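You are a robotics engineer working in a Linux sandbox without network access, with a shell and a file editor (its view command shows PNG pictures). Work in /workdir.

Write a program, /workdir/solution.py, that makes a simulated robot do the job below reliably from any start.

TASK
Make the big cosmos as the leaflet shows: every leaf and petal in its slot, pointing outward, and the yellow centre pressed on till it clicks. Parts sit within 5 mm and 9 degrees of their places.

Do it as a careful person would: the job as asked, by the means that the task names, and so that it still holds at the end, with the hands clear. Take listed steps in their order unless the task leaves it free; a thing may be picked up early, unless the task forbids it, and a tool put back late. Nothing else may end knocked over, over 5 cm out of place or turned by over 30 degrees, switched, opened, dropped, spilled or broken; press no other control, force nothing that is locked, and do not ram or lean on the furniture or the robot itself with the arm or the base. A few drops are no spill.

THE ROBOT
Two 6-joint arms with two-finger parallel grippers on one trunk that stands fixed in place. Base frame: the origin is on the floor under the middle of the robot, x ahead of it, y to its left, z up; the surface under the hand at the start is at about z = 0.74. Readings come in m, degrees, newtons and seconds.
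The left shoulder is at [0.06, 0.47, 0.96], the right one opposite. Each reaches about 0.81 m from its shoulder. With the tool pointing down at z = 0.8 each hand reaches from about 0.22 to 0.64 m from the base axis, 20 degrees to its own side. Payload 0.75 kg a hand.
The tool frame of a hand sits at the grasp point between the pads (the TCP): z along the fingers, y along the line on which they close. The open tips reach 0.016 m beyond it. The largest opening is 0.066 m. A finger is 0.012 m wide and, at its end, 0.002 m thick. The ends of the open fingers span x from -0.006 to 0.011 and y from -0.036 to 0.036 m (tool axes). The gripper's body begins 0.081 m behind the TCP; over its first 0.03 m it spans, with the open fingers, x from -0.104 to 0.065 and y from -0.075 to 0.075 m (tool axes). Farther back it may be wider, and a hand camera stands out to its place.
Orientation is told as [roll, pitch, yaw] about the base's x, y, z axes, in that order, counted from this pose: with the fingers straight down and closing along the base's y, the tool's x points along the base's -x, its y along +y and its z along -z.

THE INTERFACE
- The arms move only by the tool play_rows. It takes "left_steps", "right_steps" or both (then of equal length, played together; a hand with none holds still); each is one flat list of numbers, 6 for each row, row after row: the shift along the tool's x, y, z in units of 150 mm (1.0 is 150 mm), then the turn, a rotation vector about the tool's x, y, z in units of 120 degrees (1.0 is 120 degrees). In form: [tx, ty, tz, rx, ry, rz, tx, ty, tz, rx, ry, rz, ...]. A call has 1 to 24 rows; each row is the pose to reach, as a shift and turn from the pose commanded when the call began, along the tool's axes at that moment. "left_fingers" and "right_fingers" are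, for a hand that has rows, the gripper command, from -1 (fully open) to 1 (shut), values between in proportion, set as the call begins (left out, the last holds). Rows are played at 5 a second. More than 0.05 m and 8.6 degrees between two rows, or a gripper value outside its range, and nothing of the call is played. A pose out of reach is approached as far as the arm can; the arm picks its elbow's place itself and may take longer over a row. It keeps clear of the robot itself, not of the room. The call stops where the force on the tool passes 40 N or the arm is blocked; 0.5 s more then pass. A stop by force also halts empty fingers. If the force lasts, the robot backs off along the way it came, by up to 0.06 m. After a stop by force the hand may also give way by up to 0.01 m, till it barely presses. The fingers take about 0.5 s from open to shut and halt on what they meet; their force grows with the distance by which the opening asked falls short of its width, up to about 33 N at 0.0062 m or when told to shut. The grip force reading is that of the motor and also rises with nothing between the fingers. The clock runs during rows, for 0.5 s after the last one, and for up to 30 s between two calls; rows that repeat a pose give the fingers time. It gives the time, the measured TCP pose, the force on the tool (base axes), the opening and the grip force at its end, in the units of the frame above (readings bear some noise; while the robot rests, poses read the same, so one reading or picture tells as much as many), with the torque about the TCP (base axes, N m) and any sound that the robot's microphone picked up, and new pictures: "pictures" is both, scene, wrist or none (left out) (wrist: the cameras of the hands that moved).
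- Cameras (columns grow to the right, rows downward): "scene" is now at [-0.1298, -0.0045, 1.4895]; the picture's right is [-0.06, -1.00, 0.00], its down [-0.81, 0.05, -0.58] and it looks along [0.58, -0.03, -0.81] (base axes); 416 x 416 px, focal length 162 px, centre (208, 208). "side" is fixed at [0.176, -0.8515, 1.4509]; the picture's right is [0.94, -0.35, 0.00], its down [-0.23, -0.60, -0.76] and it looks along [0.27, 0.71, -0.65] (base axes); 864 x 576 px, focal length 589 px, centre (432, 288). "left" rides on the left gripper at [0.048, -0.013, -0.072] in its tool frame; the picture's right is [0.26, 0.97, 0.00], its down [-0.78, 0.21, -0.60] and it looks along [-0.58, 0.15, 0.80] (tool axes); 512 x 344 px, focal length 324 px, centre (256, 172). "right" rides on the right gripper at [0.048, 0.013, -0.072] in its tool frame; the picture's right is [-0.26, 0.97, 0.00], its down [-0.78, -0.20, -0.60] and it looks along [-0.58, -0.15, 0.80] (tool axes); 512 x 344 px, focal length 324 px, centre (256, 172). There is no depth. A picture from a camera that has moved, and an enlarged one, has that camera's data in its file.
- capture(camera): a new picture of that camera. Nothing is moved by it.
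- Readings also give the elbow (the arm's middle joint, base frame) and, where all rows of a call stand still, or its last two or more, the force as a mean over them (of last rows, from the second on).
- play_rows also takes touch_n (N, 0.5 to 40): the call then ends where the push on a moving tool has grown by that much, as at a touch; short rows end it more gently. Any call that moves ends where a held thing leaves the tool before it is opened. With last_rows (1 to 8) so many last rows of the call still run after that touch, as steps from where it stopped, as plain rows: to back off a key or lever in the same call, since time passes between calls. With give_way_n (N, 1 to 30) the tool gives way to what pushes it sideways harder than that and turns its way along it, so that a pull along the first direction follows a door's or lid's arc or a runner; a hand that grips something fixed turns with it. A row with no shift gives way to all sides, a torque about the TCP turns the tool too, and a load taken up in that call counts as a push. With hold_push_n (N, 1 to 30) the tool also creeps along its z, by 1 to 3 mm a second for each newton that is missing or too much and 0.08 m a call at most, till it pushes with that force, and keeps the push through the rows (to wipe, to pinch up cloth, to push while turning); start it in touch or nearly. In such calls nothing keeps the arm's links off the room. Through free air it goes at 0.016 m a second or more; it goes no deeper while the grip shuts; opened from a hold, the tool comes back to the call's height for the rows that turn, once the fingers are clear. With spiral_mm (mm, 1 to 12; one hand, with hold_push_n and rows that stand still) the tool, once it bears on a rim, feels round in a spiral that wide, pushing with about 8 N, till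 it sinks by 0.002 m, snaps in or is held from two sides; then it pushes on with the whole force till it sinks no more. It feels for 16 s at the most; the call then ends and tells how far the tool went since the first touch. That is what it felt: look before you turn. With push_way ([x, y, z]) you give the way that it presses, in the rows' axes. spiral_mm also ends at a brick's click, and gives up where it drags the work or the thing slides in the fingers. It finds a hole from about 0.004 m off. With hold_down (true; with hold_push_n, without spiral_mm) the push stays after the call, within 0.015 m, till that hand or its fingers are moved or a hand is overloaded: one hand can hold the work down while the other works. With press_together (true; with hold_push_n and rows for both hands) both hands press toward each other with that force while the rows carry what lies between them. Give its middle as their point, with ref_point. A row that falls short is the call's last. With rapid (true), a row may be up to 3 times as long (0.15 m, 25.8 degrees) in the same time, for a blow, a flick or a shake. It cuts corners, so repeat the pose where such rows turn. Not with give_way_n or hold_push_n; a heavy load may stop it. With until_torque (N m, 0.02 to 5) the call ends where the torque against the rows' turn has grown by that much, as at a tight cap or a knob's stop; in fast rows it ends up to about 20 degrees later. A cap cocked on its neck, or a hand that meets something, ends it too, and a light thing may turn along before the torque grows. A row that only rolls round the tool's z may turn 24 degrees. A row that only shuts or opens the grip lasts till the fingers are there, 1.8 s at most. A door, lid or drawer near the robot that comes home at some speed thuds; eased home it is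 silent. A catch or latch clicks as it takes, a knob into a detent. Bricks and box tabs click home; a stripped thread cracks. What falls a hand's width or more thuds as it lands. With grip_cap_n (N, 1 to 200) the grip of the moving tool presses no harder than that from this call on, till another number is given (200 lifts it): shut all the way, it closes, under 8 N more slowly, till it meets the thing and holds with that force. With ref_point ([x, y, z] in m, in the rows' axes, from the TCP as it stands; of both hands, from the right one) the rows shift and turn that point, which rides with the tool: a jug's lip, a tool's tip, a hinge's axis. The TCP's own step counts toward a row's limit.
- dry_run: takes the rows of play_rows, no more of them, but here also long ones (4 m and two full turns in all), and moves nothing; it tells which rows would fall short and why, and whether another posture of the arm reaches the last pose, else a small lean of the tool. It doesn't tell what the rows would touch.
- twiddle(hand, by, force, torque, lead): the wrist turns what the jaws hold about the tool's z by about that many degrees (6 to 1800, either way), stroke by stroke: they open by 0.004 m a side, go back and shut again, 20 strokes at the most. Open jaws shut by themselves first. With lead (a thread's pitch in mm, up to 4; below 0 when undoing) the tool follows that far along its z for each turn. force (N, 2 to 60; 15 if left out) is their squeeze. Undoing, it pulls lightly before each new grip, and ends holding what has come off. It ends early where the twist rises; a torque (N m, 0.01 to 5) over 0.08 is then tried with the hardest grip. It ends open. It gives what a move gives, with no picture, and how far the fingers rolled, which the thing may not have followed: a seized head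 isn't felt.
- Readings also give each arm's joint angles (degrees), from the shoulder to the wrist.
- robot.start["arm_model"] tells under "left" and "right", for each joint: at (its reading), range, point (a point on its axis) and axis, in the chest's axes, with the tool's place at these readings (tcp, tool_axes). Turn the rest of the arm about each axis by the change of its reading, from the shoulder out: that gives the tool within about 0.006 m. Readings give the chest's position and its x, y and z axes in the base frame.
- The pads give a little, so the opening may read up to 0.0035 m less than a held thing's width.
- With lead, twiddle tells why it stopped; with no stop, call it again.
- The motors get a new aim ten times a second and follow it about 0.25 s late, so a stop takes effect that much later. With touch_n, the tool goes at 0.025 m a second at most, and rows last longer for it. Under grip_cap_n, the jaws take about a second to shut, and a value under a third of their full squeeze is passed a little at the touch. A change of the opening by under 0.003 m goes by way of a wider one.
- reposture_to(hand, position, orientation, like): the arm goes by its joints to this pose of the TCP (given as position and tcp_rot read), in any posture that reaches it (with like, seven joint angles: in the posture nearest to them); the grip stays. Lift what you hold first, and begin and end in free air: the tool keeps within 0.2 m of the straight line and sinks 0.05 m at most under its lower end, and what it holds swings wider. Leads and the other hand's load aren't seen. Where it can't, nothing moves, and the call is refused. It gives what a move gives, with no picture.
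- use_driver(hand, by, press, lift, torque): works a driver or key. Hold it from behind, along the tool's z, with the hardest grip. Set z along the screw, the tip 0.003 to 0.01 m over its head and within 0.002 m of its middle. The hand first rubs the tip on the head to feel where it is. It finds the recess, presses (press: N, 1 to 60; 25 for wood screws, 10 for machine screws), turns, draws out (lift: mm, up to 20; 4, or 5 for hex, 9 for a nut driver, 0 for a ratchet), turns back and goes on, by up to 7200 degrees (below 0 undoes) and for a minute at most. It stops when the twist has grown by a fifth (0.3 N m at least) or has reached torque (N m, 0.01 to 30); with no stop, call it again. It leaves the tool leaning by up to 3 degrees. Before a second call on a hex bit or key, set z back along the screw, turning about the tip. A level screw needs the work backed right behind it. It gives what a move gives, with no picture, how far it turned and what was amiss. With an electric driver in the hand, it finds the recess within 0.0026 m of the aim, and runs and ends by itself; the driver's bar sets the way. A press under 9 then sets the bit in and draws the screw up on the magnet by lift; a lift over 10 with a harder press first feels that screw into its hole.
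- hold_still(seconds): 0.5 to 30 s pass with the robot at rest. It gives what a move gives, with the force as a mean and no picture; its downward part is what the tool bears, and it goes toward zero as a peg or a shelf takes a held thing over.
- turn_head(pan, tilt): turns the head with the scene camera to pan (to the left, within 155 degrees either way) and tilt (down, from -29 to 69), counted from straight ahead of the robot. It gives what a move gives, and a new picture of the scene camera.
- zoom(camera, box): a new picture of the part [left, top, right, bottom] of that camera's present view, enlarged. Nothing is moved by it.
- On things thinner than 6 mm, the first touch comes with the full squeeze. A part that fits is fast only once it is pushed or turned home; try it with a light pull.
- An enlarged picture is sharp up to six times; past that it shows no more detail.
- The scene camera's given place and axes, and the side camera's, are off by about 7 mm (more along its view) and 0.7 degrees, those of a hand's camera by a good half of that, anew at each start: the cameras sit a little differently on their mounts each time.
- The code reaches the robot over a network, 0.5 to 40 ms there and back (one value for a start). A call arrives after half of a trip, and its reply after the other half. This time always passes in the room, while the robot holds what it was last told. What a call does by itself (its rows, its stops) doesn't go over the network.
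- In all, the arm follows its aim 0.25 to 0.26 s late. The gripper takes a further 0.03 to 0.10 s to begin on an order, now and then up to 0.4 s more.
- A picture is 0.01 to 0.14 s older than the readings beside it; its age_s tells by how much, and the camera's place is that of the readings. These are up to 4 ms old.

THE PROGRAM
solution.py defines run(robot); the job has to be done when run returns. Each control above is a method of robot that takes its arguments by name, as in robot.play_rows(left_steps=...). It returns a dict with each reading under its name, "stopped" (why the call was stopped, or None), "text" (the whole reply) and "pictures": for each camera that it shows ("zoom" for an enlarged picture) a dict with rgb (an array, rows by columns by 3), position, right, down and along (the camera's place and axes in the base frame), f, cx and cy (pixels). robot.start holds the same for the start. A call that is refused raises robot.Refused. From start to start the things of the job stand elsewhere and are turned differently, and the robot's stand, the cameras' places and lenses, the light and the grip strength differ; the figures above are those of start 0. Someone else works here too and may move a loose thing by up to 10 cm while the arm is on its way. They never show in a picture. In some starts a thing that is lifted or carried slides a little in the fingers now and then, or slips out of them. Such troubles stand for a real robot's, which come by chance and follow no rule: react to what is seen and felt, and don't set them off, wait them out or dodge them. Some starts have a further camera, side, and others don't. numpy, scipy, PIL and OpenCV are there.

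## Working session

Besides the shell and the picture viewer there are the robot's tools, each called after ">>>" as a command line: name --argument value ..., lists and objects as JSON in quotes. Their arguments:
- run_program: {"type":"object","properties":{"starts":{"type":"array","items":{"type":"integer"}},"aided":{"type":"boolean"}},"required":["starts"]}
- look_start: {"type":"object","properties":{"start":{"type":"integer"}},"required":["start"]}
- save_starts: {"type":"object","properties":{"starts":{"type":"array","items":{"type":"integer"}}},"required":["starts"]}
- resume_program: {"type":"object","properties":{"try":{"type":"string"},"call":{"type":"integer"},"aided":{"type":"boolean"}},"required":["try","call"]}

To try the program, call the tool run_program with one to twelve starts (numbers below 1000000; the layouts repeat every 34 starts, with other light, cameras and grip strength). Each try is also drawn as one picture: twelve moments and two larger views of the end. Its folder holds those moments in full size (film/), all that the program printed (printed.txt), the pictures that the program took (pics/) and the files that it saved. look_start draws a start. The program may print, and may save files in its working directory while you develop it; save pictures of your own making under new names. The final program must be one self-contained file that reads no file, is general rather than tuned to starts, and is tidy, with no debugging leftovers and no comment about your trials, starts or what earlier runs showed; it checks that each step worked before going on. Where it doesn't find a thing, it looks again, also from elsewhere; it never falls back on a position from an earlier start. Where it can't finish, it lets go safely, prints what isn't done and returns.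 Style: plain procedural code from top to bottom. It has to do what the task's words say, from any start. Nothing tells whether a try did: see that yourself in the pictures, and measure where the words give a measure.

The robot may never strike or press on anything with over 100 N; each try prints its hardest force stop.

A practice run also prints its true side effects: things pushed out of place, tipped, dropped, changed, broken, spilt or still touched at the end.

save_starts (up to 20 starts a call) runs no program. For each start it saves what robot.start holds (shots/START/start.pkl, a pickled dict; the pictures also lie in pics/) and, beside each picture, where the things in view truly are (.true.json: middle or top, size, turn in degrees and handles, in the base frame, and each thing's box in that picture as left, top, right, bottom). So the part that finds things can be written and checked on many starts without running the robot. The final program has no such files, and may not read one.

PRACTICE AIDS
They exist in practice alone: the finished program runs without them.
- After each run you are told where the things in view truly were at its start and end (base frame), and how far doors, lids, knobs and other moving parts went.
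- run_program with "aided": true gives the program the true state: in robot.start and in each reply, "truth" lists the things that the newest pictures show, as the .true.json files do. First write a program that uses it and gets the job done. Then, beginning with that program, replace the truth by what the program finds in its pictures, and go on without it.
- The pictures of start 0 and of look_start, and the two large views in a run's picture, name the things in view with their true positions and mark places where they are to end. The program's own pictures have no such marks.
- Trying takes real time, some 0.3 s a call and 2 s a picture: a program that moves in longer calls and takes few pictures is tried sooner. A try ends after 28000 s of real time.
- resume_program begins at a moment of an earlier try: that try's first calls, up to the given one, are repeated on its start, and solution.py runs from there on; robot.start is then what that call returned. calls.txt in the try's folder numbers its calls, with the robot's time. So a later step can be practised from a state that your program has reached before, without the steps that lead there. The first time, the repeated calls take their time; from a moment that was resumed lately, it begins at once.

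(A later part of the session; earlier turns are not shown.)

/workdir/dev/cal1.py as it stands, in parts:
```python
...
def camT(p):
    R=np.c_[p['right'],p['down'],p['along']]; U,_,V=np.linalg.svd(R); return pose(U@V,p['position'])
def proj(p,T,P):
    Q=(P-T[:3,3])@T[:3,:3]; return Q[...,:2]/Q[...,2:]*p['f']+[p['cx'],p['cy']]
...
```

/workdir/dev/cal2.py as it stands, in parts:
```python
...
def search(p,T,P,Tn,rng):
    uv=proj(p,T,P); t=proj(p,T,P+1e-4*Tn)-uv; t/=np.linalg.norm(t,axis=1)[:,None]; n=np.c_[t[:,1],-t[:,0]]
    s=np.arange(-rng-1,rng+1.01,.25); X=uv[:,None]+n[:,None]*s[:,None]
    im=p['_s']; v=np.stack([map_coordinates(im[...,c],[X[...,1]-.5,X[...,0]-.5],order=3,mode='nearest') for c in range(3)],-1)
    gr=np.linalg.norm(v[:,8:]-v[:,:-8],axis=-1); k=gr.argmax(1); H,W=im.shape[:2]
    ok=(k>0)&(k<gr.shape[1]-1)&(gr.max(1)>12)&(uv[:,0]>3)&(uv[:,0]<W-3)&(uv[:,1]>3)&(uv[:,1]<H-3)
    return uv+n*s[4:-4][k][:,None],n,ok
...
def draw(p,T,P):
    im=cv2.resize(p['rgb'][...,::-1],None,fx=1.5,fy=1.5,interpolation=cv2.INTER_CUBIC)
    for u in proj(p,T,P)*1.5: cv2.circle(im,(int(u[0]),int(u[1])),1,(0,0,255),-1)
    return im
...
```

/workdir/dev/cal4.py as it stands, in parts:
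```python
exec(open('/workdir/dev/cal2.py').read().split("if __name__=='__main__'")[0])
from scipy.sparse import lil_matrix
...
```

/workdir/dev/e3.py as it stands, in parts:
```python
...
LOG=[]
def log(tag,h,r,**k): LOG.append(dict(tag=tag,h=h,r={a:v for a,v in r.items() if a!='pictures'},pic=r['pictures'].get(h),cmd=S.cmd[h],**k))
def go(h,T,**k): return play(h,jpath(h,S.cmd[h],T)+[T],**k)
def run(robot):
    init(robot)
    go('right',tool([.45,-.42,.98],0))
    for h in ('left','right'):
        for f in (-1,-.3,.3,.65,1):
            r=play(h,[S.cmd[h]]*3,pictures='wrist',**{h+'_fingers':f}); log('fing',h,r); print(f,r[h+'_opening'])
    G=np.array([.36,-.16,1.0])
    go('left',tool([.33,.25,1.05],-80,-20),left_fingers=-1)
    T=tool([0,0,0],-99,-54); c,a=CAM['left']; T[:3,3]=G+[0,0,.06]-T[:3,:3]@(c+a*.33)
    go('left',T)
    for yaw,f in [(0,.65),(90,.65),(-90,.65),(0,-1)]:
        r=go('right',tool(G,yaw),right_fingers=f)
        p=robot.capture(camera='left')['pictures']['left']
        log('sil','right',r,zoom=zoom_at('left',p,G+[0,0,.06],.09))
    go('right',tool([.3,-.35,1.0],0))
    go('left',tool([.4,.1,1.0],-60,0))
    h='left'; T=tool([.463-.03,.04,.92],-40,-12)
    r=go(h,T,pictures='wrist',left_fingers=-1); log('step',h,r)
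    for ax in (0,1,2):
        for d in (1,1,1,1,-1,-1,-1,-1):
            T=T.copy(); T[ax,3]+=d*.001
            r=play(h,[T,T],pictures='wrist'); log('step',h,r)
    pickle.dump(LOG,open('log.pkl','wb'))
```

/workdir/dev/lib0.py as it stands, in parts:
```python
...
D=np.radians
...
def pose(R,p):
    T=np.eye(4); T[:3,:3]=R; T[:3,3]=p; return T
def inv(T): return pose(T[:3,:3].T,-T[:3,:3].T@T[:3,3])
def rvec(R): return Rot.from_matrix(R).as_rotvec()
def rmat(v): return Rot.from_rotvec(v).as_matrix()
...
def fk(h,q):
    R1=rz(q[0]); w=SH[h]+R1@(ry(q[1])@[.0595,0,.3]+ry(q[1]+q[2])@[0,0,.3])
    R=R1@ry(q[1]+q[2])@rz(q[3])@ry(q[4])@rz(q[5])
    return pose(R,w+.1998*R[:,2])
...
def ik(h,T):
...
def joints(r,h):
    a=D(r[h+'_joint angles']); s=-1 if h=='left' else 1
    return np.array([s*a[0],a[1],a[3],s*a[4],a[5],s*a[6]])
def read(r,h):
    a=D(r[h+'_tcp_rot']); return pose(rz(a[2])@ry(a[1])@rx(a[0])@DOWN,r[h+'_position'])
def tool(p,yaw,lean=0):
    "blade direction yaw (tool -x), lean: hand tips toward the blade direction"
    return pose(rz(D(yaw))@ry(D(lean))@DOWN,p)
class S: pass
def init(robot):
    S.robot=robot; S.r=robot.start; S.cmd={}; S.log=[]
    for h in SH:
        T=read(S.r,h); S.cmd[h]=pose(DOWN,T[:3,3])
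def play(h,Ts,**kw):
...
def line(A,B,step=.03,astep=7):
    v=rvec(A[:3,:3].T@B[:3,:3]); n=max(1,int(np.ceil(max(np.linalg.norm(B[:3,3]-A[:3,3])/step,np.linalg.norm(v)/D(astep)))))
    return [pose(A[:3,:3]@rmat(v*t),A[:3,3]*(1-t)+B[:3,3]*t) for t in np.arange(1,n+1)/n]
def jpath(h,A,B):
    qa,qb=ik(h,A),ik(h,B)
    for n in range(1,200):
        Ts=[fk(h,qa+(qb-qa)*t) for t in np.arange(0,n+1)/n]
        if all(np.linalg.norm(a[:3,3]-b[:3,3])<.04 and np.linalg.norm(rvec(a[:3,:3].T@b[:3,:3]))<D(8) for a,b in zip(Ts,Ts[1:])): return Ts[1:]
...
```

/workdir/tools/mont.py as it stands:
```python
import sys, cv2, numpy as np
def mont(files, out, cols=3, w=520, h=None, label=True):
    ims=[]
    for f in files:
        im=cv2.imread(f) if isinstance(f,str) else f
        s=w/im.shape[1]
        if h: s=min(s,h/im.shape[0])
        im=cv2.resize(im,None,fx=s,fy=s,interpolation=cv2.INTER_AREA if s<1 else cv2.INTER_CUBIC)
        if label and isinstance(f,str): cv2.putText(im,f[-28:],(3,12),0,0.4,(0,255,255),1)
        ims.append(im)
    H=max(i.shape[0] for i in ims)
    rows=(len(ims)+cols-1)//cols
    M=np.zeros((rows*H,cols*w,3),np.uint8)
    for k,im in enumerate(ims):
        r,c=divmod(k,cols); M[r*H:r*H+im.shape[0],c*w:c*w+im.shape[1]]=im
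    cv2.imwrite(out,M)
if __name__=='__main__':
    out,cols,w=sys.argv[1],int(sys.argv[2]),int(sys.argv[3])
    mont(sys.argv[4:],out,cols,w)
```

View /workdir/tmp/a.png

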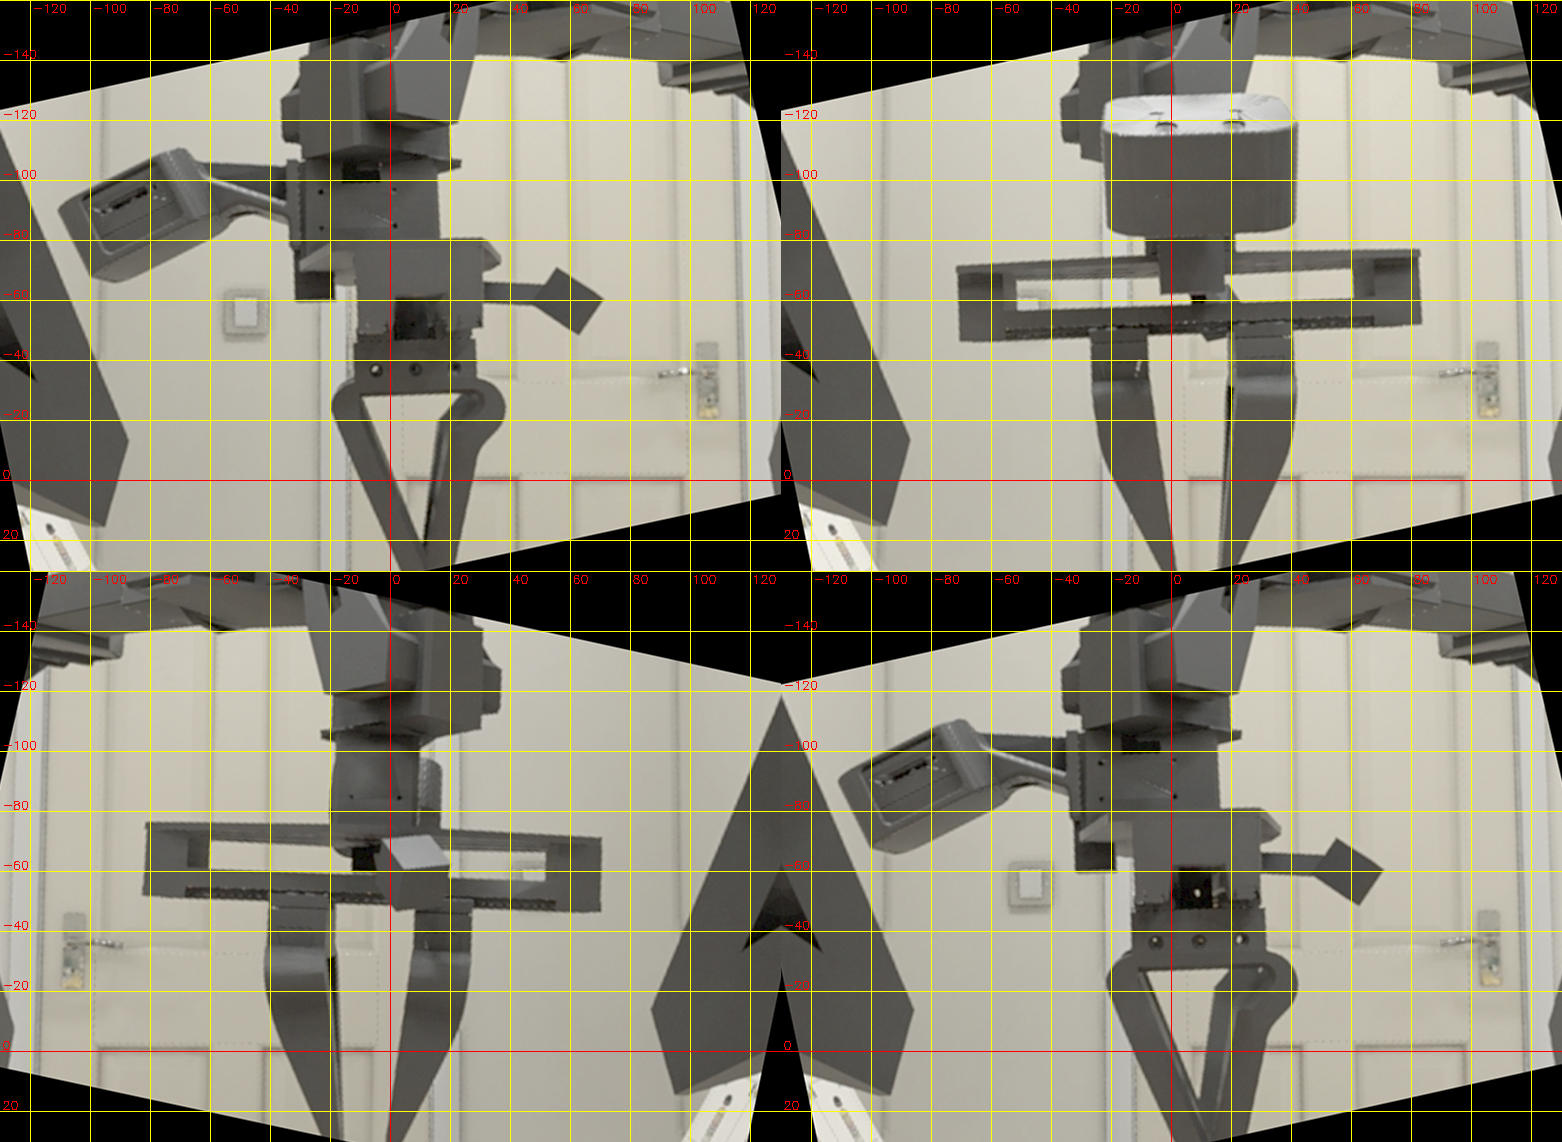

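View /workdir/tmp/b.png

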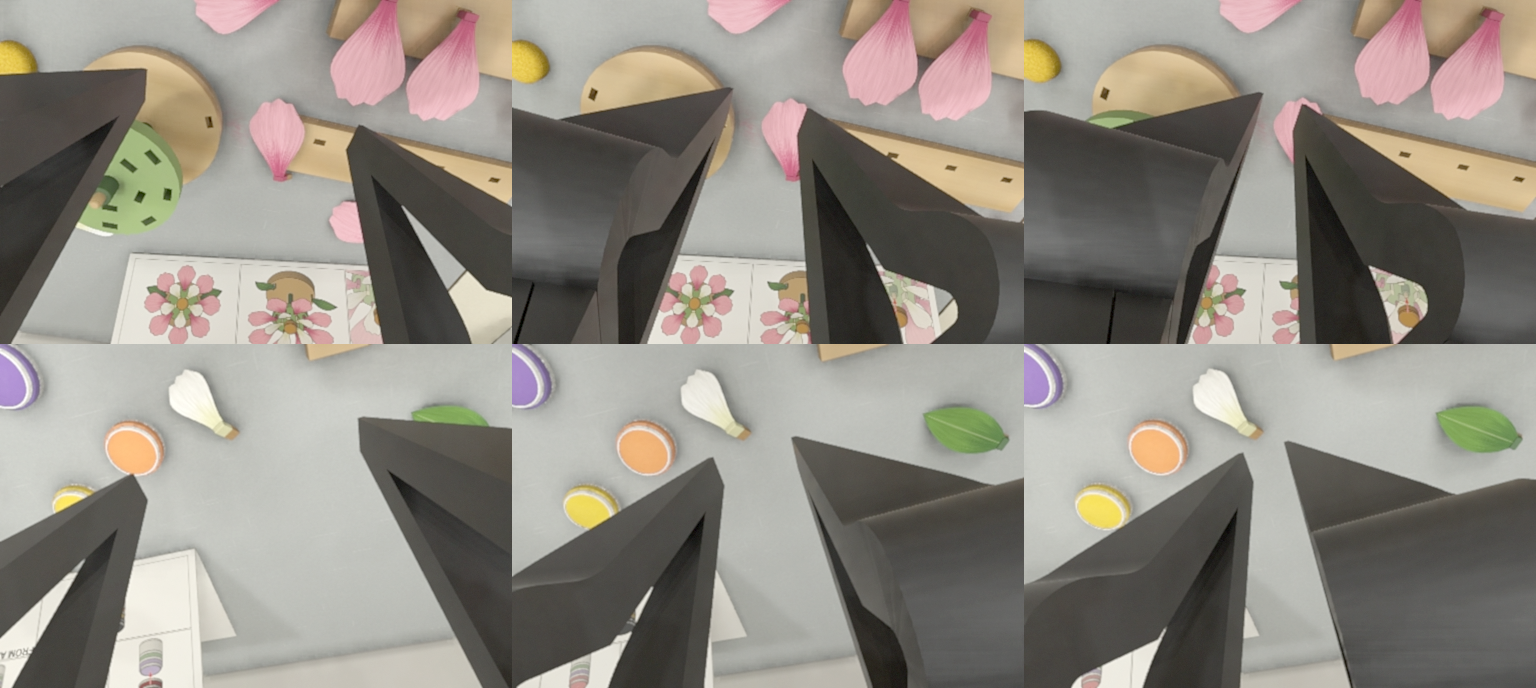

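```bash
cd /workdir; cat > dev/cal6.py <<'E'
exec(open('/workdir/dev/lib0.py').read())
L=pickle.load(open('/workdir/dev/log9b.pkl','rb'))
q0=None
for e in L:
    if e['tag']!='step': continue
    h=e['h']; qc=np.degrees(ik(h,e['cmd'])); qr=np.degrees(joints(e['r'],h)); qi=np.degrees(ik(h,read(e['r'],h)))
    if q0 is None: q0=qc; print(q0)
    print((qc-q0).round(2),(qr-q0).round(2),(qc-qr).round(2),(qi-qr).round(2))
L=pickle.load(open('/workdir/dev/log9.pkl','rb'))
prev={}
for e in L:
    h=e['h']; qc=np.degrees(ik(h,e['cmd'])); qr=np.degrees(joints(e['r'],h))
    if h in prev: print(h[0],qc.round(0),np.sign(qc-prev[h]).astype(int),(qc-qr).round(2))
    prev[h]=qc
E
python3 dev/cal6.py
```

```text
[-49.7698  37.9909  60.5151   2.1561  69.6763 -10.3095]
[0. 0. 0. 0. 0. 0.] [ 0.17  0.01 -1.22 -0.26  1.72  0.71] [-0.17 -0.01  1.22  0.26 -1.72 -0.71] [-0.02 -0.    0.09 -0.07 -0.15 -0.02]
[ 0.08  0.16 -0.28 -0.02  0.12  0.09] [ 0.17  0.21 -1.12 -0.26  1.62  0.61] [-0.09 -0.05  0.83  0.24 -1.5  -0.52] [-0.04 -0.04 -0.01  0.    0.    0.02]
[ 0.17  0.32 -0.57 -0.04  0.24  0.18] [ 0.17  0.31 -1.12 -0.26  1.62  0.61] [-0.    0.01  0.55  0.22 -1.38 -0.43] [-0.03 -0.   -0.02 -0.01 -0.02  0.04]
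[ 0.25  0.48 -0.85 -0.06  0.36  0.28] [ 0.17  0.51 -1.22 -0.26  1.62  0.61] [ 0.08 -0.03  0.36  0.2  -1.26 -0.33] [-0.04 -0.03  0.04 -0.03 -0.05  0.03]
[ 0.33  0.64 -1.14 -0.08  0.49  0.37] [ 0.17  0.81 -1.62 -0.26  1.82  0.71] [ 0.16 -0.17  0.47  0.18 -1.34 -0.34] [-0.02  0.   -0.07  0.05  0.03 -0.08]
[ 0.25  0.48 -0.85 -0.06  0.36  0.28] [ 0.17  0.81 -1.62 -0.26  1.82  0.71] [ 0.08 -0.33  0.76  0.2  -1.46 -0.43] [-0.02  0.02 -0.1   0.05  0.04 -0.07]
[ 0.17  0.32 -0.57 -0.04  0.24  0.18] [ 0.17  0.81 -1.72 -0.26  1.82  0.71] [-0.   -0.49  1.15  0.22 -1.58 -0.53] [-0.02  0.02  0.02  0.05  0.02 -0.07]
[ 0.08  0.16 -0.28 -0.02  0.12  0.09] [ 0.17  0.81 -1.62 -0.26  1.82  0.71] [-0.09 -0.65  1.33  0.24 -1.7  -0.62] [-0.02  0.03 -0.07  0.05  0.01 -0.07]
[0. 0. 0. 0. 0. 0.] [ 0.17  0.81 -1.62 -0.26  1.82  0.71] [-0.17 -0.81  1.62  0.26 -1.82 -0.71] [-0.05 -0.03  0.06  0.06 -0.06 -0.11]
[ 0.07 -0.19  0.33 -0.01 -0.15  0.07] [ 0.17  0.81 -1.02 -0.26  1.52  0.71] [-0.1  -1.    1.35  0.24 -1.67 -0.64] [-0.01 -0.05  0.08  0.   -0.08 -0.06]
[ 0.14 -0.37  0.66 -0.03 -0.29  0.14] [ 0.17  0.81 -1.02 -0.26  1.52  0.71] [-0.03 -1.18  1.67  0.23 -1.82 -0.57] [-0.01 -0.06  0.13  0.01 -0.1  -0.07]
[ 0.21 -0.55  0.99 -0.04 -0.44  0.21] [ 0.17  0.81 -0.62 -0.26  1.32  0.71] [ 0.04 -1.36  1.6   0.22 -1.76 -0.5 ] [-0.04 -0.11  0.17  0.08 -0.09 -0.14]
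[ 0.28 -0.74  1.31 -0.05 -0.58  0.27] [ 0.17  0.81 -0.42 -0.26  1.32  0.71] [ 0.11 -1.55  1.72  0.2  -1.91 -0.43] [-0.03  0.02 -0.13  0.06 -0.01 -0.12]
[ 0.21 -0.55  0.99 -0.04 -0.44  0.21] [ 0.17  0.81 -0.42 -0.26  1.32  0.71] [ 0.04 -1.36  1.4   0.22 -1.76 -0.5 ] [-0.02 -0.   -0.09  0.06 -0.03 -0.11]
[ 0.14 -0.37  0.66 -0.03 -0.29  0.14] [ 0.17  0.81 -0.42 -0.26  1.22  0.71] [-0.03 -1.18  1.07  0.23 -1.52 -0.57] [-0.02 -0.   -0.09  0.06  0.07 -0.11]
[ 0.07 -0.19  0.33 -0.01 -0.15  0.07] [ 0.17  0.81 -0.42 -0.26  1.32  0.71] [-0.1  -1.    0.75  0.24 -1.47 -0.64] [-0.03  0.01 -0.15  0.06  0.02 -0.12]
[0. 0. 0. 0. 0. 0.] [ 0.17  0.81 -0.62 -0.26  1.32  0.61] [-0.17 -0.81  0.62  0.26 -1.32 -0.61] [-0.   -0.05 -0.02 -0.01 -0.07  0.03]
[ 0.   -0.04 -0.13 -0.    0.16  0.01] [ 0.17  0.81 -0.72 -0.26  1.42  0.61] [-0.17 -0.85  0.59  0.25 -1.26 -0.6 ] [-0.01 -0.1   0.16 -0.01 -0.2   0.02]
[ 0.   -0.07 -0.26 -0.    0.33  0.01] [ 0.17  0.81 -0.92 -0.26  1.72  0.61] [-0.17 -0.88  0.66  0.25 -1.39 -0.6 ] [-0.05 -0.09  0.08  0.08 -0.12 -0.03]
[ 0.   -0.11 -0.39 -0.01  0.5   0.02] [ 0.17  0.81 -1.42 -0.26  2.02  0.61] [-0.17 -0.92  1.03  0.25 -1.53 -0.59] [-0.02 -0.07  0.12  0.   -0.09 -0.07]
[ 0.   -0.14 -0.52 -0.01  0.66  0.03] [ 0.17  0.81 -1.42 -0.26  2.02  0.61] [-0.17 -0.95  0.89  0.25 -1.36 -0.58] [-0.03 -0.05  0.07  0.   -0.06 -0.07]
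[ 0.   -0.11 -0.39 -0.01  0.5   0.02] [ 0.07  0.81 -1.42 -0.26  2.02  0.61] [-0.07 -0.92  1.03  0.25 -1.53 -0.59] [ 0.07 -0.06  0.06  0.   -0.04 -0.07]
[ 0.   -0.07 -0.26 -0.    0.33  0.01] [ 0.07  0.81 -1.42 -0.26  2.02  0.61] [-0.07 -0.88  1.16  0.25 -1.69 -0.6 ] [ 0.05 -0.05  0.05  0.01 -0.04 -0.09]
[ 0.   -0.04 -0.13 -0.    0.16  0.01] [ 0.07  0.81 -1.42 -0.26  1.92  0.61] [-0.07 -0.85  1.29  0.25 -1.76 -0.6 ] [ 0.04 -0.06  0.08  0.03 -0.06 -0.12]
[0. 0. 0. 0. 0. 0.] [ 0.07  0.81 -1.42 -0.26  1.62  0.61] [-0.07 -0.81  1.42  0.26 -1.62 -0.61] [ 0.   -0.08  0.13  0.09 -0.08 -0.17]
l [-51.  26.  85.   0.  49.  -1.] [-1 -1  1  1 -1 -1] [ 0.   -1.39  0.98  0.19 -1.79 -0.35]
l [-61.  46.  47.  13.  80. -62.] [-1  1 -1  1  1 -1] [ 0.02  0.08 -0.04  0.28 -0.49 -0.71]
l [-39.  39.  60. -14.  74.  64.] [ 1 -1  1 -1 -1  1] [ 0.05 -2.03  1.57 -0.35 -1.6   0.42]
l [-51.  46.  41.  13.  71. 147.] [-1  1 -1  1 -1  1] [-0.12 -0.95  2.    0.44 -1.93 -0.36]
l [-54.  12. 128.  87.   2. -90.] [-1 -1  1  1 -1 -1] [ -0.1   -0.19   0.65  29.12  -0.66 -29.33]
l [-75.  25. 106.  57.  38. -98.] [-1  1 -1 -1  1 -1] [-0.12  0.61 -0.12  1.58 -0.27 -2.23]
l [-28.  19. 116. -63.  34. 102.] [ 1 -1  1 -1 -1  1] [ 0.23 -0.88  0.8  -2.23 -1.09  2.48]
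l [-48.   6. 130.   0.  45. -48.] [-1 -1  1  1  1 -1] [-0.49  0.02  0.48  0.4  -0.9  -1.09]
l [-14.  14. 114.  -7.  81. -11.] [ 1  1 -1 -1  1  1] [ 0.09  0.61  0.33 -0.05 -1.5   0.21]
l [-43. -14. 165.  60.  19. -99.] [-1 -1  1  1 -1 -1] [ -0.93   1.86   1.26   8.69  -1.64 -10.11]
l [ -47.   16.  125.   27.   55. -136.] [-1  1 -1 -1  1 -1] [-0.33  1.01 -0.27  0.57 -0.62 -1.52]
l [ 23.   4. 143. -36.  45. 132.] [ 1 -1  1 -1 -1  1] [ 0.84 -0.02  0.86 -0.85 -1.55  1.52]
l [ -21.    9.  121.    0.   50. -141.] [-1  1 -1  1  1 -1] [-0.18  0.49  0.06  0.5  -1.15 -0.58]
l [  6.  34.  84.   0.  62. 110.] [ 1  1 -1  0  1  1] [ 0.35  0.1   0.03  0.2  -1.04  0.15]
l [-12.  30.  93.  35.  61.  74.] [-1 -1  1  1 -1 -1] [ 0.03 -1.57  1.22  0.69 -1.05 -1.  ]
l [  4.  17. 134. -90.   9. 106.] [ 1 -1  1 -1 -1  1] [  0.61  -0.09   0.63 -11.03  -0.63  11.14]
l [-15.  28.  99.  12.  50. -72.] [-1  1 -1  1  1 -1] [-0.05  0.11  0.14  1.13 -0.88 -1.09]
r [ 15.  15. 117.  14.  75.  21.] [-1  1 -1  1  1 -1] [-0.48  0.54 -0.3   0.01 -0.41 -0.17]
r [ -13.   -1.  153.   48.   34. -124.] [-1 -1  1  1 -1 -1] [-0.44  0.35  0.41  1.39 -0.93 -1.82]
r [ 47.  20. 119. -23.  59. 142.] [ 1  1 -1 -1  1  1] [ 0.25  0.82 -0.56 -0.4  -0.24  0.78]
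r [  11.    3.  133.    0.   44. -119.] [-1 -1  1  1 -1 -1] [-0.24 -0.23  0.49  0.   -1.17  0.06]
r [  2.  35.  85.   0.  59. 153.] [-1  1 -1  0  1  1] [-0.44  0.3  -0.36  0.   -0.44  0.16]
r [ 19.  26. 110. -29.  43. 100.] [ 1 -1  1 -1 -1 -1] [ 0.08 -0.95  0.82 -1.03 -1.48  1.21]
r [ -6.  14. 132.  30.  18. -54.] [-1 -1  1  1 -1 -1] [-0.35 -0.48  0.65  2.16 -1.35 -2.23]
r [  -7.   28.   98.    0.   54. -117.] [-1  1 -1 -1  1 -1] [-0.14  0.3  -0.29 -0.1  -0.71 -0.24]
r [  5.  -6. 148.   0.  38.  -2.] [ 1 -1  1  0 -1  1] [ 0.25  0.09  0.48 -0.2  -1.37  0.55]
r [  6.  17. 118.  -1.  75.  -1.] [ 1  1 -1 -1  1  1] [ 0.12  0.69 -0.58 -0.06 -0.32  0.36]
r [ -31.   16.  132.   28.   49. -143.] [-1 -1  1  1 -1 -1] [-0.49 -0.14  0.41  0.19 -1.11 -0.44]
r [ 35.  17. 129. -31.  49. 138.] [ 1  1 -1 -1 -1  1] [ 0.55  0.54 -0.2  -0.6  -0.74  0.99]
r [  -5.   10.  127.    0.   43. -155.] [-1 -1 -1  1 -1 -1] [-0.27 -0.36 -0.2  -0.1  -0.74  0.23]
r [ 44.  22. 118.  -4.  20.   7.] [ 1  1 -1 -1 -1  1] [ 0.74  0.43  0.13  0.11 -1.07  0.07]
r [ 64.  34. 113. -72.  37. 126.] [ 1  1 -1 -1  1  1] [ 0.45  0.73 -0.79 -1.18  0.13  1.91]
r [ 27.   7. 102.   0.  71.  27.] [-1 -1 -1  1  1 -1] [-0.23 -0.96 -0.04  0.1  -0.9  -0.03]
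r [ 27.   7. 102.   0.  71. -63.] [ 0  0  0  0  0 -1] [-0.13 -0.86  0.26  0.1  -1.    0.07]
r [ 27.   7. 102.   0.  71. -63.] [0 0 0 0 0 0] [-0.13 -0.76  0.26  0.   -1.    0.27]
r [ 27.   7. 102.   0.  71.  27.] [0 0 0 0 0 1] [-0.03 -0.76  0.36 -0.1  -1.    0.77]
```

```bash
cd /workdir
cat > dev/cal7.py <<'E'
exec(open('/workdir/dev/cal2.py').read().split("if __name__=='__main__'")[0])
Lb=pickle.load(open('/workdir/dev/log9b.pkl','rb'))
views=[];grp={}
def nomcam(h):
    s=1 if h=='left' else -1
    a=np.array([-.577,.1525*s,.8025]);a/=np.linalg.norm(a); r=np.array([.2555*s,.9668,0]); r-=a*(r@a); r/=np.linalg.norm(r)
    return pose(np.c_[r,np.cross(a,r),a],[.0485,-.0125*s,-.072])
for e in Lb:
    if e['tag']=='fing' and e['r'][e['h']+'_opening']>.01: views.append((e['pic'],e['h'],e['r'][e['h']+'_opening'],grp.setdefault((9,e['h']),len(grp))))
Xs=[]
for s in range(20):
    d=pickle.load(open(f'/workdir/shots/{s}/start.pkl','rb'))
    for h in ('left','right'):
        views.append((d['pictures'][h],h,d[h+'_opening'],grp.setdefault((s,h),len(grp))))
        X=inv(nomcam(h))@inv(read(d,h))@camT(d['pictures'][h]); Xs.append(np.r_[np.degrees(rvec(X[:3,:3])),X[:3,3]*1000])
Xs=np.array(Xs); print(Xs[::2].mean(0),Xs[1::2].mean(0),Xs.std(0))
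V=np.array([[8,0,16],[-3,0,16],[-13,3,-14],[8,1.5,16],[18,12,-14]],float)
def fmodel(V,op):
    P=[];Tn=[]
    for s in (1,-1):
        Q=(V/1000+[0,op/2,0])*[1,s,1]
        for i,j,n,a in ((0,1,5,.25),(1,2,12,.08),(3,4,10,.08)):
            t=np.linspace(a,1-a,n)[:,None]; P.append(Q[i]+(Q[j]-Q[i])*t); Tn.append(np.tile((Q[j]-Q[i])/np.linalg.norm(Q[j]-Q[i]),(n,1)))
    return np.vstack(P),np.vstack(Tn)
for p,*_ in views:
    g=p['rgb'].astype(float).mean(2); g=np.clip(g,35,110); p['_s']=gaussian_filter(g,.8)[...,None].repeat(3,2)
X=np.zeros((len(grp),6)); V0=V.copy()
def cam(h,x): T=nomcam(h); return pose(rmat(x[:3])@T[:3,:3],T[:3,3]+x[3:])
for rng in (30,25,15,8,5,3,2,2):
    M=[search(p,cam(h,X[g]),*fmodel(V,op),rng) for p,h,op,g in views]
    def rv(V,x,k):
        p,h,op,g=views[k]; e,n,ok=M[k]; r=(((proj(p,cam(h,x),fmodel(V,op)[0])-e)*n).sum(1))[ok]/(rng/5); return np.sign(r)*np.sqrt(np.log1p(r*r))
    def res(x):
        V1=V+x[:15].reshape(-1,3)*1000; X1=X+x[15:].reshape(-1,6)
        return np.concatenate([rv(V1,X1[v[3]],k) for k,v in enumerate(views)]+[(X1/[.005,.005,.005,.0025,.0025,.0025]).ravel(),((V1-V0)/[[2,2,2],[2,2,2],[5,5,.01],[2,2,2],[5,5,.01]]).ravel()])
    sp=np.zeros((len(res(np.zeros(15+X.size))),15+X.size),bool); sp[:,:15]=1; a=0
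    for k,v in enumerate(views): n=M[k][2].sum(); sp[a:a+n,15+6*v[3]:21+6*v[3]]=1; a+=n
    sp[a:a+X.size,15:]=np.eye(X.size,dtype=bool)
    sol=least_squares(res,np.zeros(15+X.size),x_scale=.001,max_nfev=8,jac_sparsity=sp)
    V=V+sol.x[:15].reshape(-1,3)*1000; X=X+sol.x[15:].reshape(-1,6)
    print(rng,np.median(abs(sol.fun[:a]))*rng/5)
print(V.round(2)); print((X[:,3:]*1000).mean(0),(X[:,3:]*1000).std(0),np.degrees(X[:,:3]).std(0)); print(X[:2]*1000)
print([round(float(np.median(abs(rv(V,X[v[3]],k))))*.4,2) for k,v in enumerate(views)])
mont([draw(p,cam(h,X[g]),fmodel(V,op)[0]) for p,h,op,g in [views[i] for i in (0,2,7,10,15,20)]],'/workdir/tmp/a.png',3,520)
E
time python3 dev/cal7.py
```

```text
[ 0.0118  0.0077 -0.0481 -0.2823 -0.1173  0.1387] [-0.012  -0.0264  0.0011  0.4148 -0.167   0.241 ] [0.0434 0.0574 0.0713 0.5796 0.4771 0.3522]
30 0.5313084825395655
25 0.35395243963477296
15 0.22657533711016264
8 0.16926434622997846
5 0.1644166461472808
3 0.163007162680134
2 0.11109650397165201
2 0.05916916926766509
[[  7.96   0.24  17.38]
 [ -1.23   0.1   17.13]
 [-12.17   3.08 -14.  ]
 [  8.58   2.48  16.59]
 [ 14.88  15.42 -14.  ]]
[-0.0972  0.1098 -0.1275] [2.7597 2.3689 3.7165] [0.1888 0.1477 0.274 ]
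[[  0.8119  -0.8045 -10.9881  -1.0083   0.8831  -2.2767]
 [  1.2651  -0.8005  -0.1722  -3.2398   2.1473   4.7131]]
[0.2, 0.23, 0.22, 0.21, 0.22, 0.03, 0.22, 0.24, 0.04, 0.21, 0.04, 0.23, 0.2, 0.17, 0.1, 0.13, 0.09, 0.21, 0.2, 0.07, 0.06, 0.03, 0.04, 0.02, 0.02, 0.01, 0.03, 0.11, 0.05, 0.01, 0.21, 0.03, 0.04, 0.02, 0.02, 0.01, 0.04, 0.02, 0.2, 0.15, 0.16, 0.01, 0.19, 0.04, 0.18, 0.02, 0.22, 0.02]
real	1m11.485s
user	1m7.506s
sys	0m1.098s
```

View /workdir/tmp/a.png

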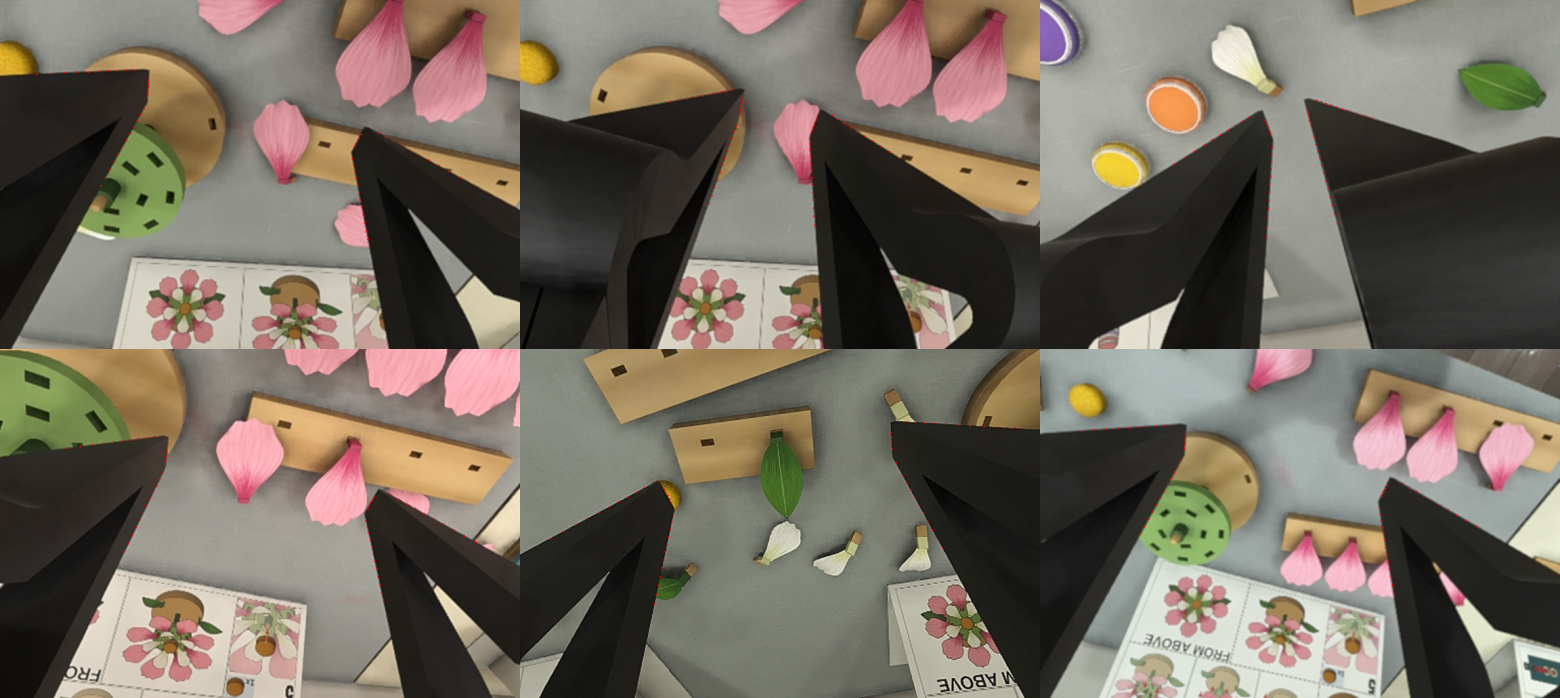

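```bash
cd /workdir
cat > dev/e4.py <<'E'
LOG=[]
DB=D([.2,.8,.6,.35,.25,.4])
def go(h,T,**k): return play(h,jpath(h,S.cmd[h],T)+[T],**k)
def qread(h): 
    return ik(h,read(S.r,h))
def tip(T): return T[:3,3]+T[:3,2]*.035
def step(h,T,bias,n=2,hold=1):
    q=qread(h); qt=ik(h,T); d=np.clip((qt-q)/D(.08),-1,1)
    Ts=[fk(h,q+(qt-q)*t+bias+DB*d) for t in np.arange(1,n+1)/n]
    r=play(h,Ts+Ts[-1:]*hold)
    q1=qread(h); e=ik(h,Ts[-1])-q1; m=q1-q
    moved=abs(m)>D(.12)
    nb=np.where(moved,e-np.sign(m)*DB,np.clip(bias,e-DB,e+DB))
    bias+= (nb-bias)*np.where(moved,.7,1)
    LOG.append((h,q,qt,ik(h,Ts[-1]),q1))
    return ((tip(read(r,h))-tip(T))*1000).round(1)
def run(robot):
    init(robot); rng=np.random.default_rng(0)
    go('right',tool([.3,-.35,1.0],0))
    h='left'
    for P,yaw in (([.45,.06,.96],30),([.36,.12,.93],-120)):
        T=tool(P,yaw,-12); go(h,T); bias=ik(h,T)-qread(h)
        print('dead-band servo')
        for k in range(4):
            U=T.copy(); U[:3,3]+=rng.uniform(-.004,.004,3)
            print(*[step(h,U,bias) for i in range(4)],np.degrees(bias).round(2))
            o=[]
            for i in range(4):
                U[2,3]-=.003; o.append(step(h,U,bias))
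            print('   down',*o)
        print('repeat approach')
        for k in range(3):
            U=T.copy(); U[:3,3]+=rng.uniform(-.004,.004,3); off=np.zeros(3); o=[]
            for i in range(4):
                A=U.copy(); A[:3,3]+=off; B=A.copy(); B[2,3]+=.015
                r=play(h,[B,B]+line(B,A,.004)+[A]); e=tip(read(r,h))-tip(U); off-=e; o.append((e*1000).round(1))
            print(*o); o=[]
            for i in range(4):
                U[2,3]-=.003; A=A.copy(); A[2,3]-=.003; r=play(h,[A,A]); o.append(((tip(read(r,h))-tip(U))*1000).round(1))
            print('   down',*o)
    pickle.dump(LOG,open('log.pkl','wb'))
E
cat dev/lib0.py dev/e4.py > solution.py
```

```text
(no output)
```

>>> run_program --starts '[9,12]' --aided true

```text
start 9: the program ran to its end; ended at 146 s after 115 calls; force stops 0; side effects: none; picture: runs/007_start9/film.png
truly, at the start (base frame, m): flower stand middle [0.463, 0.0, 0.816], turned -90.0 degrees; large petal middle [0.335, 0.398, 0.767], turned 1.0 degrees; large petal middle [0.321, 0.073, 0.742], turned -73.0 degrees; large petal middle [0.338, 0.258, 0.767], turned 1.0 degrees; large petal middle [0.339, 0.188, 0.767], turned 1.0 degrees; large petal middle [0.539, 0.455, 0.742], turned -104.0 degrees; large petal middle [0.548, 0.285, 0.742], turned -101.0 degrees; large petal middle [0.456, 0.145, 0.745], turned -171.0 degrees; large petal middle [0.303, -0.057, 0.742], turned -57.0 degrees; small petal middle [0.627, -0.072, 0.742], turned 89.0 degrees; small petal middle [0.489, -0.468, 0.742], turned -151.0 degrees; small petal middle [0.339, -0.272, 0.772], turned -13.0 degrees; small petal middle [0.357, -0.178, 0.752], turned 162.0 degrees; small petal middle [0.317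, -0.369, 0.772], turned -13.0 degrees; crepe leaf middle [0.565, -0.237, 0.742], turned -120.0 degrees; crepe leaf middle [0.33, -0.459, 0.742], turned 7.0 degrees
truly, at the end (base frame, m): flower stand middle [0.463, 0.0, 0.816], turned -90.0 degrees; large petal middle [0.335, 0.398, 0.767], turned 1.0 degrees; large petal middle [0.321, 0.073, 0.742], turned -73.0 degrees; large petal middle [0.338, 0.258, 0.767], turned 1.0 degrees; large petal middle [0.339, 0.188, 0.767], turned 1.0 degrees; large petal middle [0.539, 0.455, 0.742], turned -104.0 degrees; large petal middle [0.548, 0.285, 0.742], turned -101.0 degrees; large petal middle [0.456, 0.145, 0.745], turned -171.0 degrees; large petal middle [0.303, -0.057, 0.742], turned -57.0 degrees; small petal middle [0.627, -0.072, 0.742], turned 89.0 degrees; small petal middle [0.489, -0.468, 0.742], turned -151.0 degrees; small petal middle [0.339, -0.272, 0.772], turned -13.0 degrees; small petal middle [0.357, -0.178, 0.752], turned 162.0 degrees; small petal middle [0.317, -0.369, 0.772], turned -13.0 degrees; crepe leaf middle [0.565, -0.237, 0.742], turned -120.0 degrees; crepe leaf middle [0.33, -0.459, 0.742], turned 7.0 degrees
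dead-band servo
[-0.5  2.1 -8.6] [-0.3 -1.6  1.1] [ 0.6  1.5 -2.7] [-1.3 -1.9  2.3] [-0.06 -1.55  1.93  0.47 -1.58 -0.64]
   down [ 1.1  1.  -1.9] [-0.2 -0.7  0.5] [-1.1  0.7 -2.1] [-1.7  0.5 -0.6]
[ 0.2 -0.5 -2.5] [-1.4  0.1 -2.6] [3.3 0.1 3.6] [-1.9  1.7 -3.8] [ 0.03 -0.99  1.68  0.13 -1.35 -0.64]
   down [ 1.5  0.2 -2.9] [-2.2  0.9 -6.6] [-0.3  2.  -1.2] [ 1.1 -4.   4. ]
[1.3 1.4 1.2] [-2.2 -0.2 -3.2] [ 1.5  1.1 -0.2] [-0.8 -0.7  0.4] [ 0.08 -1.73  1.65  0.29 -1.35 -0.47]
   down [0.8 1.2 3. ] [-1.  -0.7 -0.1] [1.9 0.9 2.8] [-0.5  0.7 -5.2]
[2.1 1.1 2.1] [-1.9 -1.8  1.7] [ 1.8  0.9 -2.7] [-1.6 -2.3 -2.3] [ 0.07 -1.89  2.06  0.25 -1.68 -0.52]
   down [ 0.9  2.1 -0.4] [-2.  -1.5  1.3] [2.3 1.5 3.4] [-2.2 -1.6 -1.4]
repeat approach
[-0.5  1.1 -6.7] [ 0.3 -0.1 -6.7] [-0.  -0.7 17.5] [ -0.6   1.1 -14. ]
   down [ -0.8   1.3 -13.6] [ -1.2   1.8 -14.1] [ -0.8   1.3 -12.5] [ -1.5   2.  -13.3]
[-1.   1.2 -6.7] [-0.1  0.1  5. ] [ 0.  -0.3 -1.2] [-0.6  0.7 -2.4]
   down [-1.   0.8 -4.2] [-0.  -0.1 -1.3] [-0.  -0.2 -2.9] [-0.6  0.8 -5.9]
[-0.5  2.4 -0.3] [ 0.7 -0.1 -1.3] [ 0.2 -0.4  3.1] [ 0.5 -1.  -2.3]
   down [-0.4  0.  -6.2] [-0.2  0.3 -7.4] [-0.6  1.  -9.6] [ -1.5   0.7 -10.3]
dead-band servo
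[0.1 1.1 4. ] [ 0.8 -0.3  1.5] [-0.7 -0.7  0.1] [ 0.8  1.7 -0. ] [-0.11 -0.2   0.91 -0.12 -2.05  0.16]
   down [-1.3  0.6 -1.2] [ 1.6 -0.5  1.3] [-2.  -0.1 -0.7] [-0.6  1.  -0.7]
[ 2.2 -1.4  2.7] [-1.3  1.  -2.1] [ 2.  -0.7  1.8] [-0.4  0.4 -0.6] [-0.09 -0.03  0.79 -0.15 -1.86  0.07]
   down [-1.4 -0.6 -1.8] [ 0.4  1.7 -1.3] [-2.4  0.1 -0.5] [ 1.5 -0.1  1.6]
[ 0.9 -2.3  1.2] [-0.1  2.1 -1.2] [ 0.6 -2.   0.9] [ 0.9  1.  -0.3] [-0.11 -0.3   0.99 -0.19 -2.   -0.16]
   down [-2.6  0.  -0.1] [ 2.1  0.7 -0.1] [-1.7 -0.2 -1.3] [-0.1  0.2 -1. ]
[ 1.5 -0.5  1.7] [-3.3  1.4 -2.3] [ 3.6 -2.   1.8] [-1.  -0.6  0.2] [-0.1  -0.29  1.04  0.14 -2.03 -0.18]
   down [-0.3  2.8 -2.1] [ 0.2 -1.2  0.7] [ 0.2  0.8 -1.4] [-0.3 -0.5 -0.3]
repeat approach
[-1.4  0.9  6.6] [ 0.7 -0.6  3.9] [0.1 0.4 0.6] [ 0.2 -0.1 -0.2]
   down [ 0.3 -0.  -0.9] [ 0.4 -0.1 -0.6] [ 0.5 -0.3 -1.4] [ 0.2  0.1 -1.3]
[-2.4  0.9  4. ] [0.6 0.5 5.2] [ 2.  -0.4  1.5] [ 0.1  1.4 -2.6]
   down [ 0.4  1.5 -0.7] [0.1 1.5 0.1] [0.4 1.6 0.2] [0.5 1.3 0.8]
[0.5 2.5 5.9] [ 0.9 -0.   4.6] [ 0.  -0.5  0.8] [-1.1  0.7 -2. ]
   down [-0.9  0.3 -0.4] [-0.7  0.1  0.1] [-1.   0.2  0. ] [-1.2  0.4 -0.5]

start 12: the program crashed; ended at 124 s after 100 calls; force stops 0; side effects: none; picture: runs/007_start12/film.png
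truly, at the start (base frame, m): flower stand middle [0.485, -0.011, 0.816], turned -174.0 degrees; large petal middle [0.354, 0.39, 0.767], turned 0.0 degrees; large petal middle [0.354, 0.32, 0.767], turned 0.0 degrees; large petal middle [0.354, 0.25, 0.767], turned 0.0 degrees; large petal middle [0.312, 0.144, 0.744], turned -22.0 degrees; large petal middle [0.57, 0.442, 0.742], turned -88.0 degrees; large petal middle [0.484, 0.32, 0.767], turned 0.0 degrees; large petal middle [0.484, 0.25, 0.767], turned 0.0 degrees; large petal middle [0.548, 0.163, 0.742], turned 7.0 degrees; small petal middle [0.32, -0.006, 0.742], turned 70.0 degrees; small petal middle [0.65, -0.044, 0.742], turned -2.0 degrees; small petal middle [0.363, -0.481, 0.742], turned 105.0 degrees; small petal middle [0.322, -0.121, 0.745], turned -141.0 degrees; small petal middle [0.556, -0.282, 0.742], turned -141.0 degrees; crepe leaf middle [0.451, -0.238, 0.77], turned 5.0 degrees; crepe leaf middle [0.457, -0.308, 0.77], turned 5.0 degrees
truly, at the end (base frame, m): flower stand middle [0.485, -0.011, 0.816], turned -174.0 degrees; large petal middle [0.354, 0.39, 0.767], turned 0.0 degrees; large petal middle [0.354, 0.32, 0.767], turned 0.0 degrees; large petal middle [0.354, 0.25, 0.767], turned 0.0 degrees; large petal middle [0.312, 0.144, 0.744], turned -22.0 degrees; large petal middle [0.57, 0.442, 0.742], turned -88.0 degrees; large petal middle [0.484, 0.32, 0.767], turned 0.0 degrees; large petal middle [0.484, 0.25, 0.767], turned 0.0 degrees; large petal middle [0.548, 0.163, 0.742], turned 7.0 degrees; small petal middle [0.32, -0.006, 0.742], turned 70.0 degrees; small petal middle [0.65, -0.044, 0.742], turned -2.0 degrees; small petal middle [0.363, -0.481, 0.742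], turned 105.0 degrees; small petal middle [0.322, -0.121, 0.745], turned -141.0 degrees; small petal middle [0.556, -0.282, 0.742], turned -141.0 degrees; crepe leaf middle [0.451, -0.238, 0.77], turned 5.0 degrees; crepe leaf middle [0.457, -0.308, 0.77], turned 5.0 degrees
 [-0.1 -0.5 -1.4] [ 0.9  1.4 -0.3]
[-0.7 -1.7  3.9] [ 0.4  0.  -2.2] [-0.2 -2.2  1.4] [-0.   1.2 -3.7] [ 0.11 -2.14  2.34  0.06 -1.92 -0.59]
   down [-0.7  0.2 -0.9] [ 1.4  1.2 -0.2] [-2.4  1.  -9.1] [1.9 0.6 2.9]
[-0.2 -2.3  7.5] [-0.   0.6  1.6] [ 0.4 -1.2  0.5] [-0.   2.  -4.5] [ 0.09 -1.8   1.62 -0.   -1.28 -0.29]
   down [ 1.1 -2.2  4.1] [-0.1  1.8 -4. ] [-0.  -1.   2.1] [-0.2  2.  -0.4]
repeat approach
[  0.3   0.1 -11.1] [-0.7  0.7 21.3] [ -0.9  -0.1 -14.9] [-1.3 -1.2 19.4]
   down [-1.2 -0.5  4.6] [-1.1  0.4  3.9] [-2.   1.3  4.1] [-1.8  1.2  3.6]
[-2.4  2.3 -1.2] [-0.9 -0.3  0.4] [-0.3 -0.8  1.6] [ 0.3  0.4 -2.1]
   down [ 0.1  0.7 -1.7] [ 0.5  0.4 -1.4] [ 0.6  0.5 -0.1] [-0.   0.9 -1.3]
[-2.9  1.7  6.7] [-0.8 -1.4  7.6] [ -1.5   0.5 -11.4] [ 0.8 -0.4  1.5]
   down [ 0.3  0.3 -1.7] [ 1.   0.8 -2.9] [ 0.7  1.5 -4. ] [ 1.  1. -3.]
dead-band servo
[-1.6  0.8  2.8] [0.9 1.8 2. ] [-0.6 -0.6  0.3] [2.4 0.4 2.3] [-0.11  0.78  1.18 -0.36 -3.32  0.58]
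   down [-2.  -0.4 -1.4] [3.1 0.3 0.3] [-2.4 -1.4  0.1] [ 0.7  2.7 -1.9]
[ 2.8 -3.2  3.6] [-0.4  0.8 -1.2] [-0.5 -0.6  0.7] [-1.3  1.2 -2.2] [-0.01  0.6   1.05 -0.17 -2.98  0.42]
   down [ 1.7 -0.   2.5] [-1.2  1.  -1.3] [ 0.1 -1.3  0. ] [-0.   3.  -1.7]
[ 1.5 -4.   5.2] [-0.5  2.1 -0.6] [-0.2 -1.8  0.4] [ 0.5  2.4 -0.8] [ 0.04  0.8   1.36 -0.59 -3.45  0.5 ]
   down [-1.7  0.6 -2.3] [ 2.2 -0.9  2.1] [-1.4  0.5 -1.3] [-0.4  1.9 -2.2]
[ 2.1 -2.7  3.4] [-1.   2.1 -1.5] [ 0.9 -2.4  0.9] [-1.2 -0.5 -0.2] [ 0.11  0.85  1.1  -0.19 -3.08  0.73]
   down [-0.7  1.9 -2. ] [ 1.8 -3.   1.3] [-1.8  3.9 -3.9] [ 1.7 -1.5  2.1]
repeat approach
[-3.9  3.  13.3] [ 1.3 -0.7  7. ] [ 1.   0.3 -0.2] [ 0.9  0.3 -0.7]
   down [ 1.   0.3 -0.9] [ 0.5  0.5 -1.1] [ 0.4  0.5 -0.1] [ 0.7  0.5 -0.2]
Traceback (most recent call last):
  File "solution.py", line 106, in run
    r=play(h,[B,B]+line(B,A,.004)+[A]); e=tip(read(r,h))-tip(U); off-=e; o.append((e*1000).round(1))
  File "solution.py", line 50, in play
    out=S.robot.play_rows(**{h+'_steps':[float(x) for x in rows]},**kw)
Refused: row 1 steps farther than a row can; nothing moved
```

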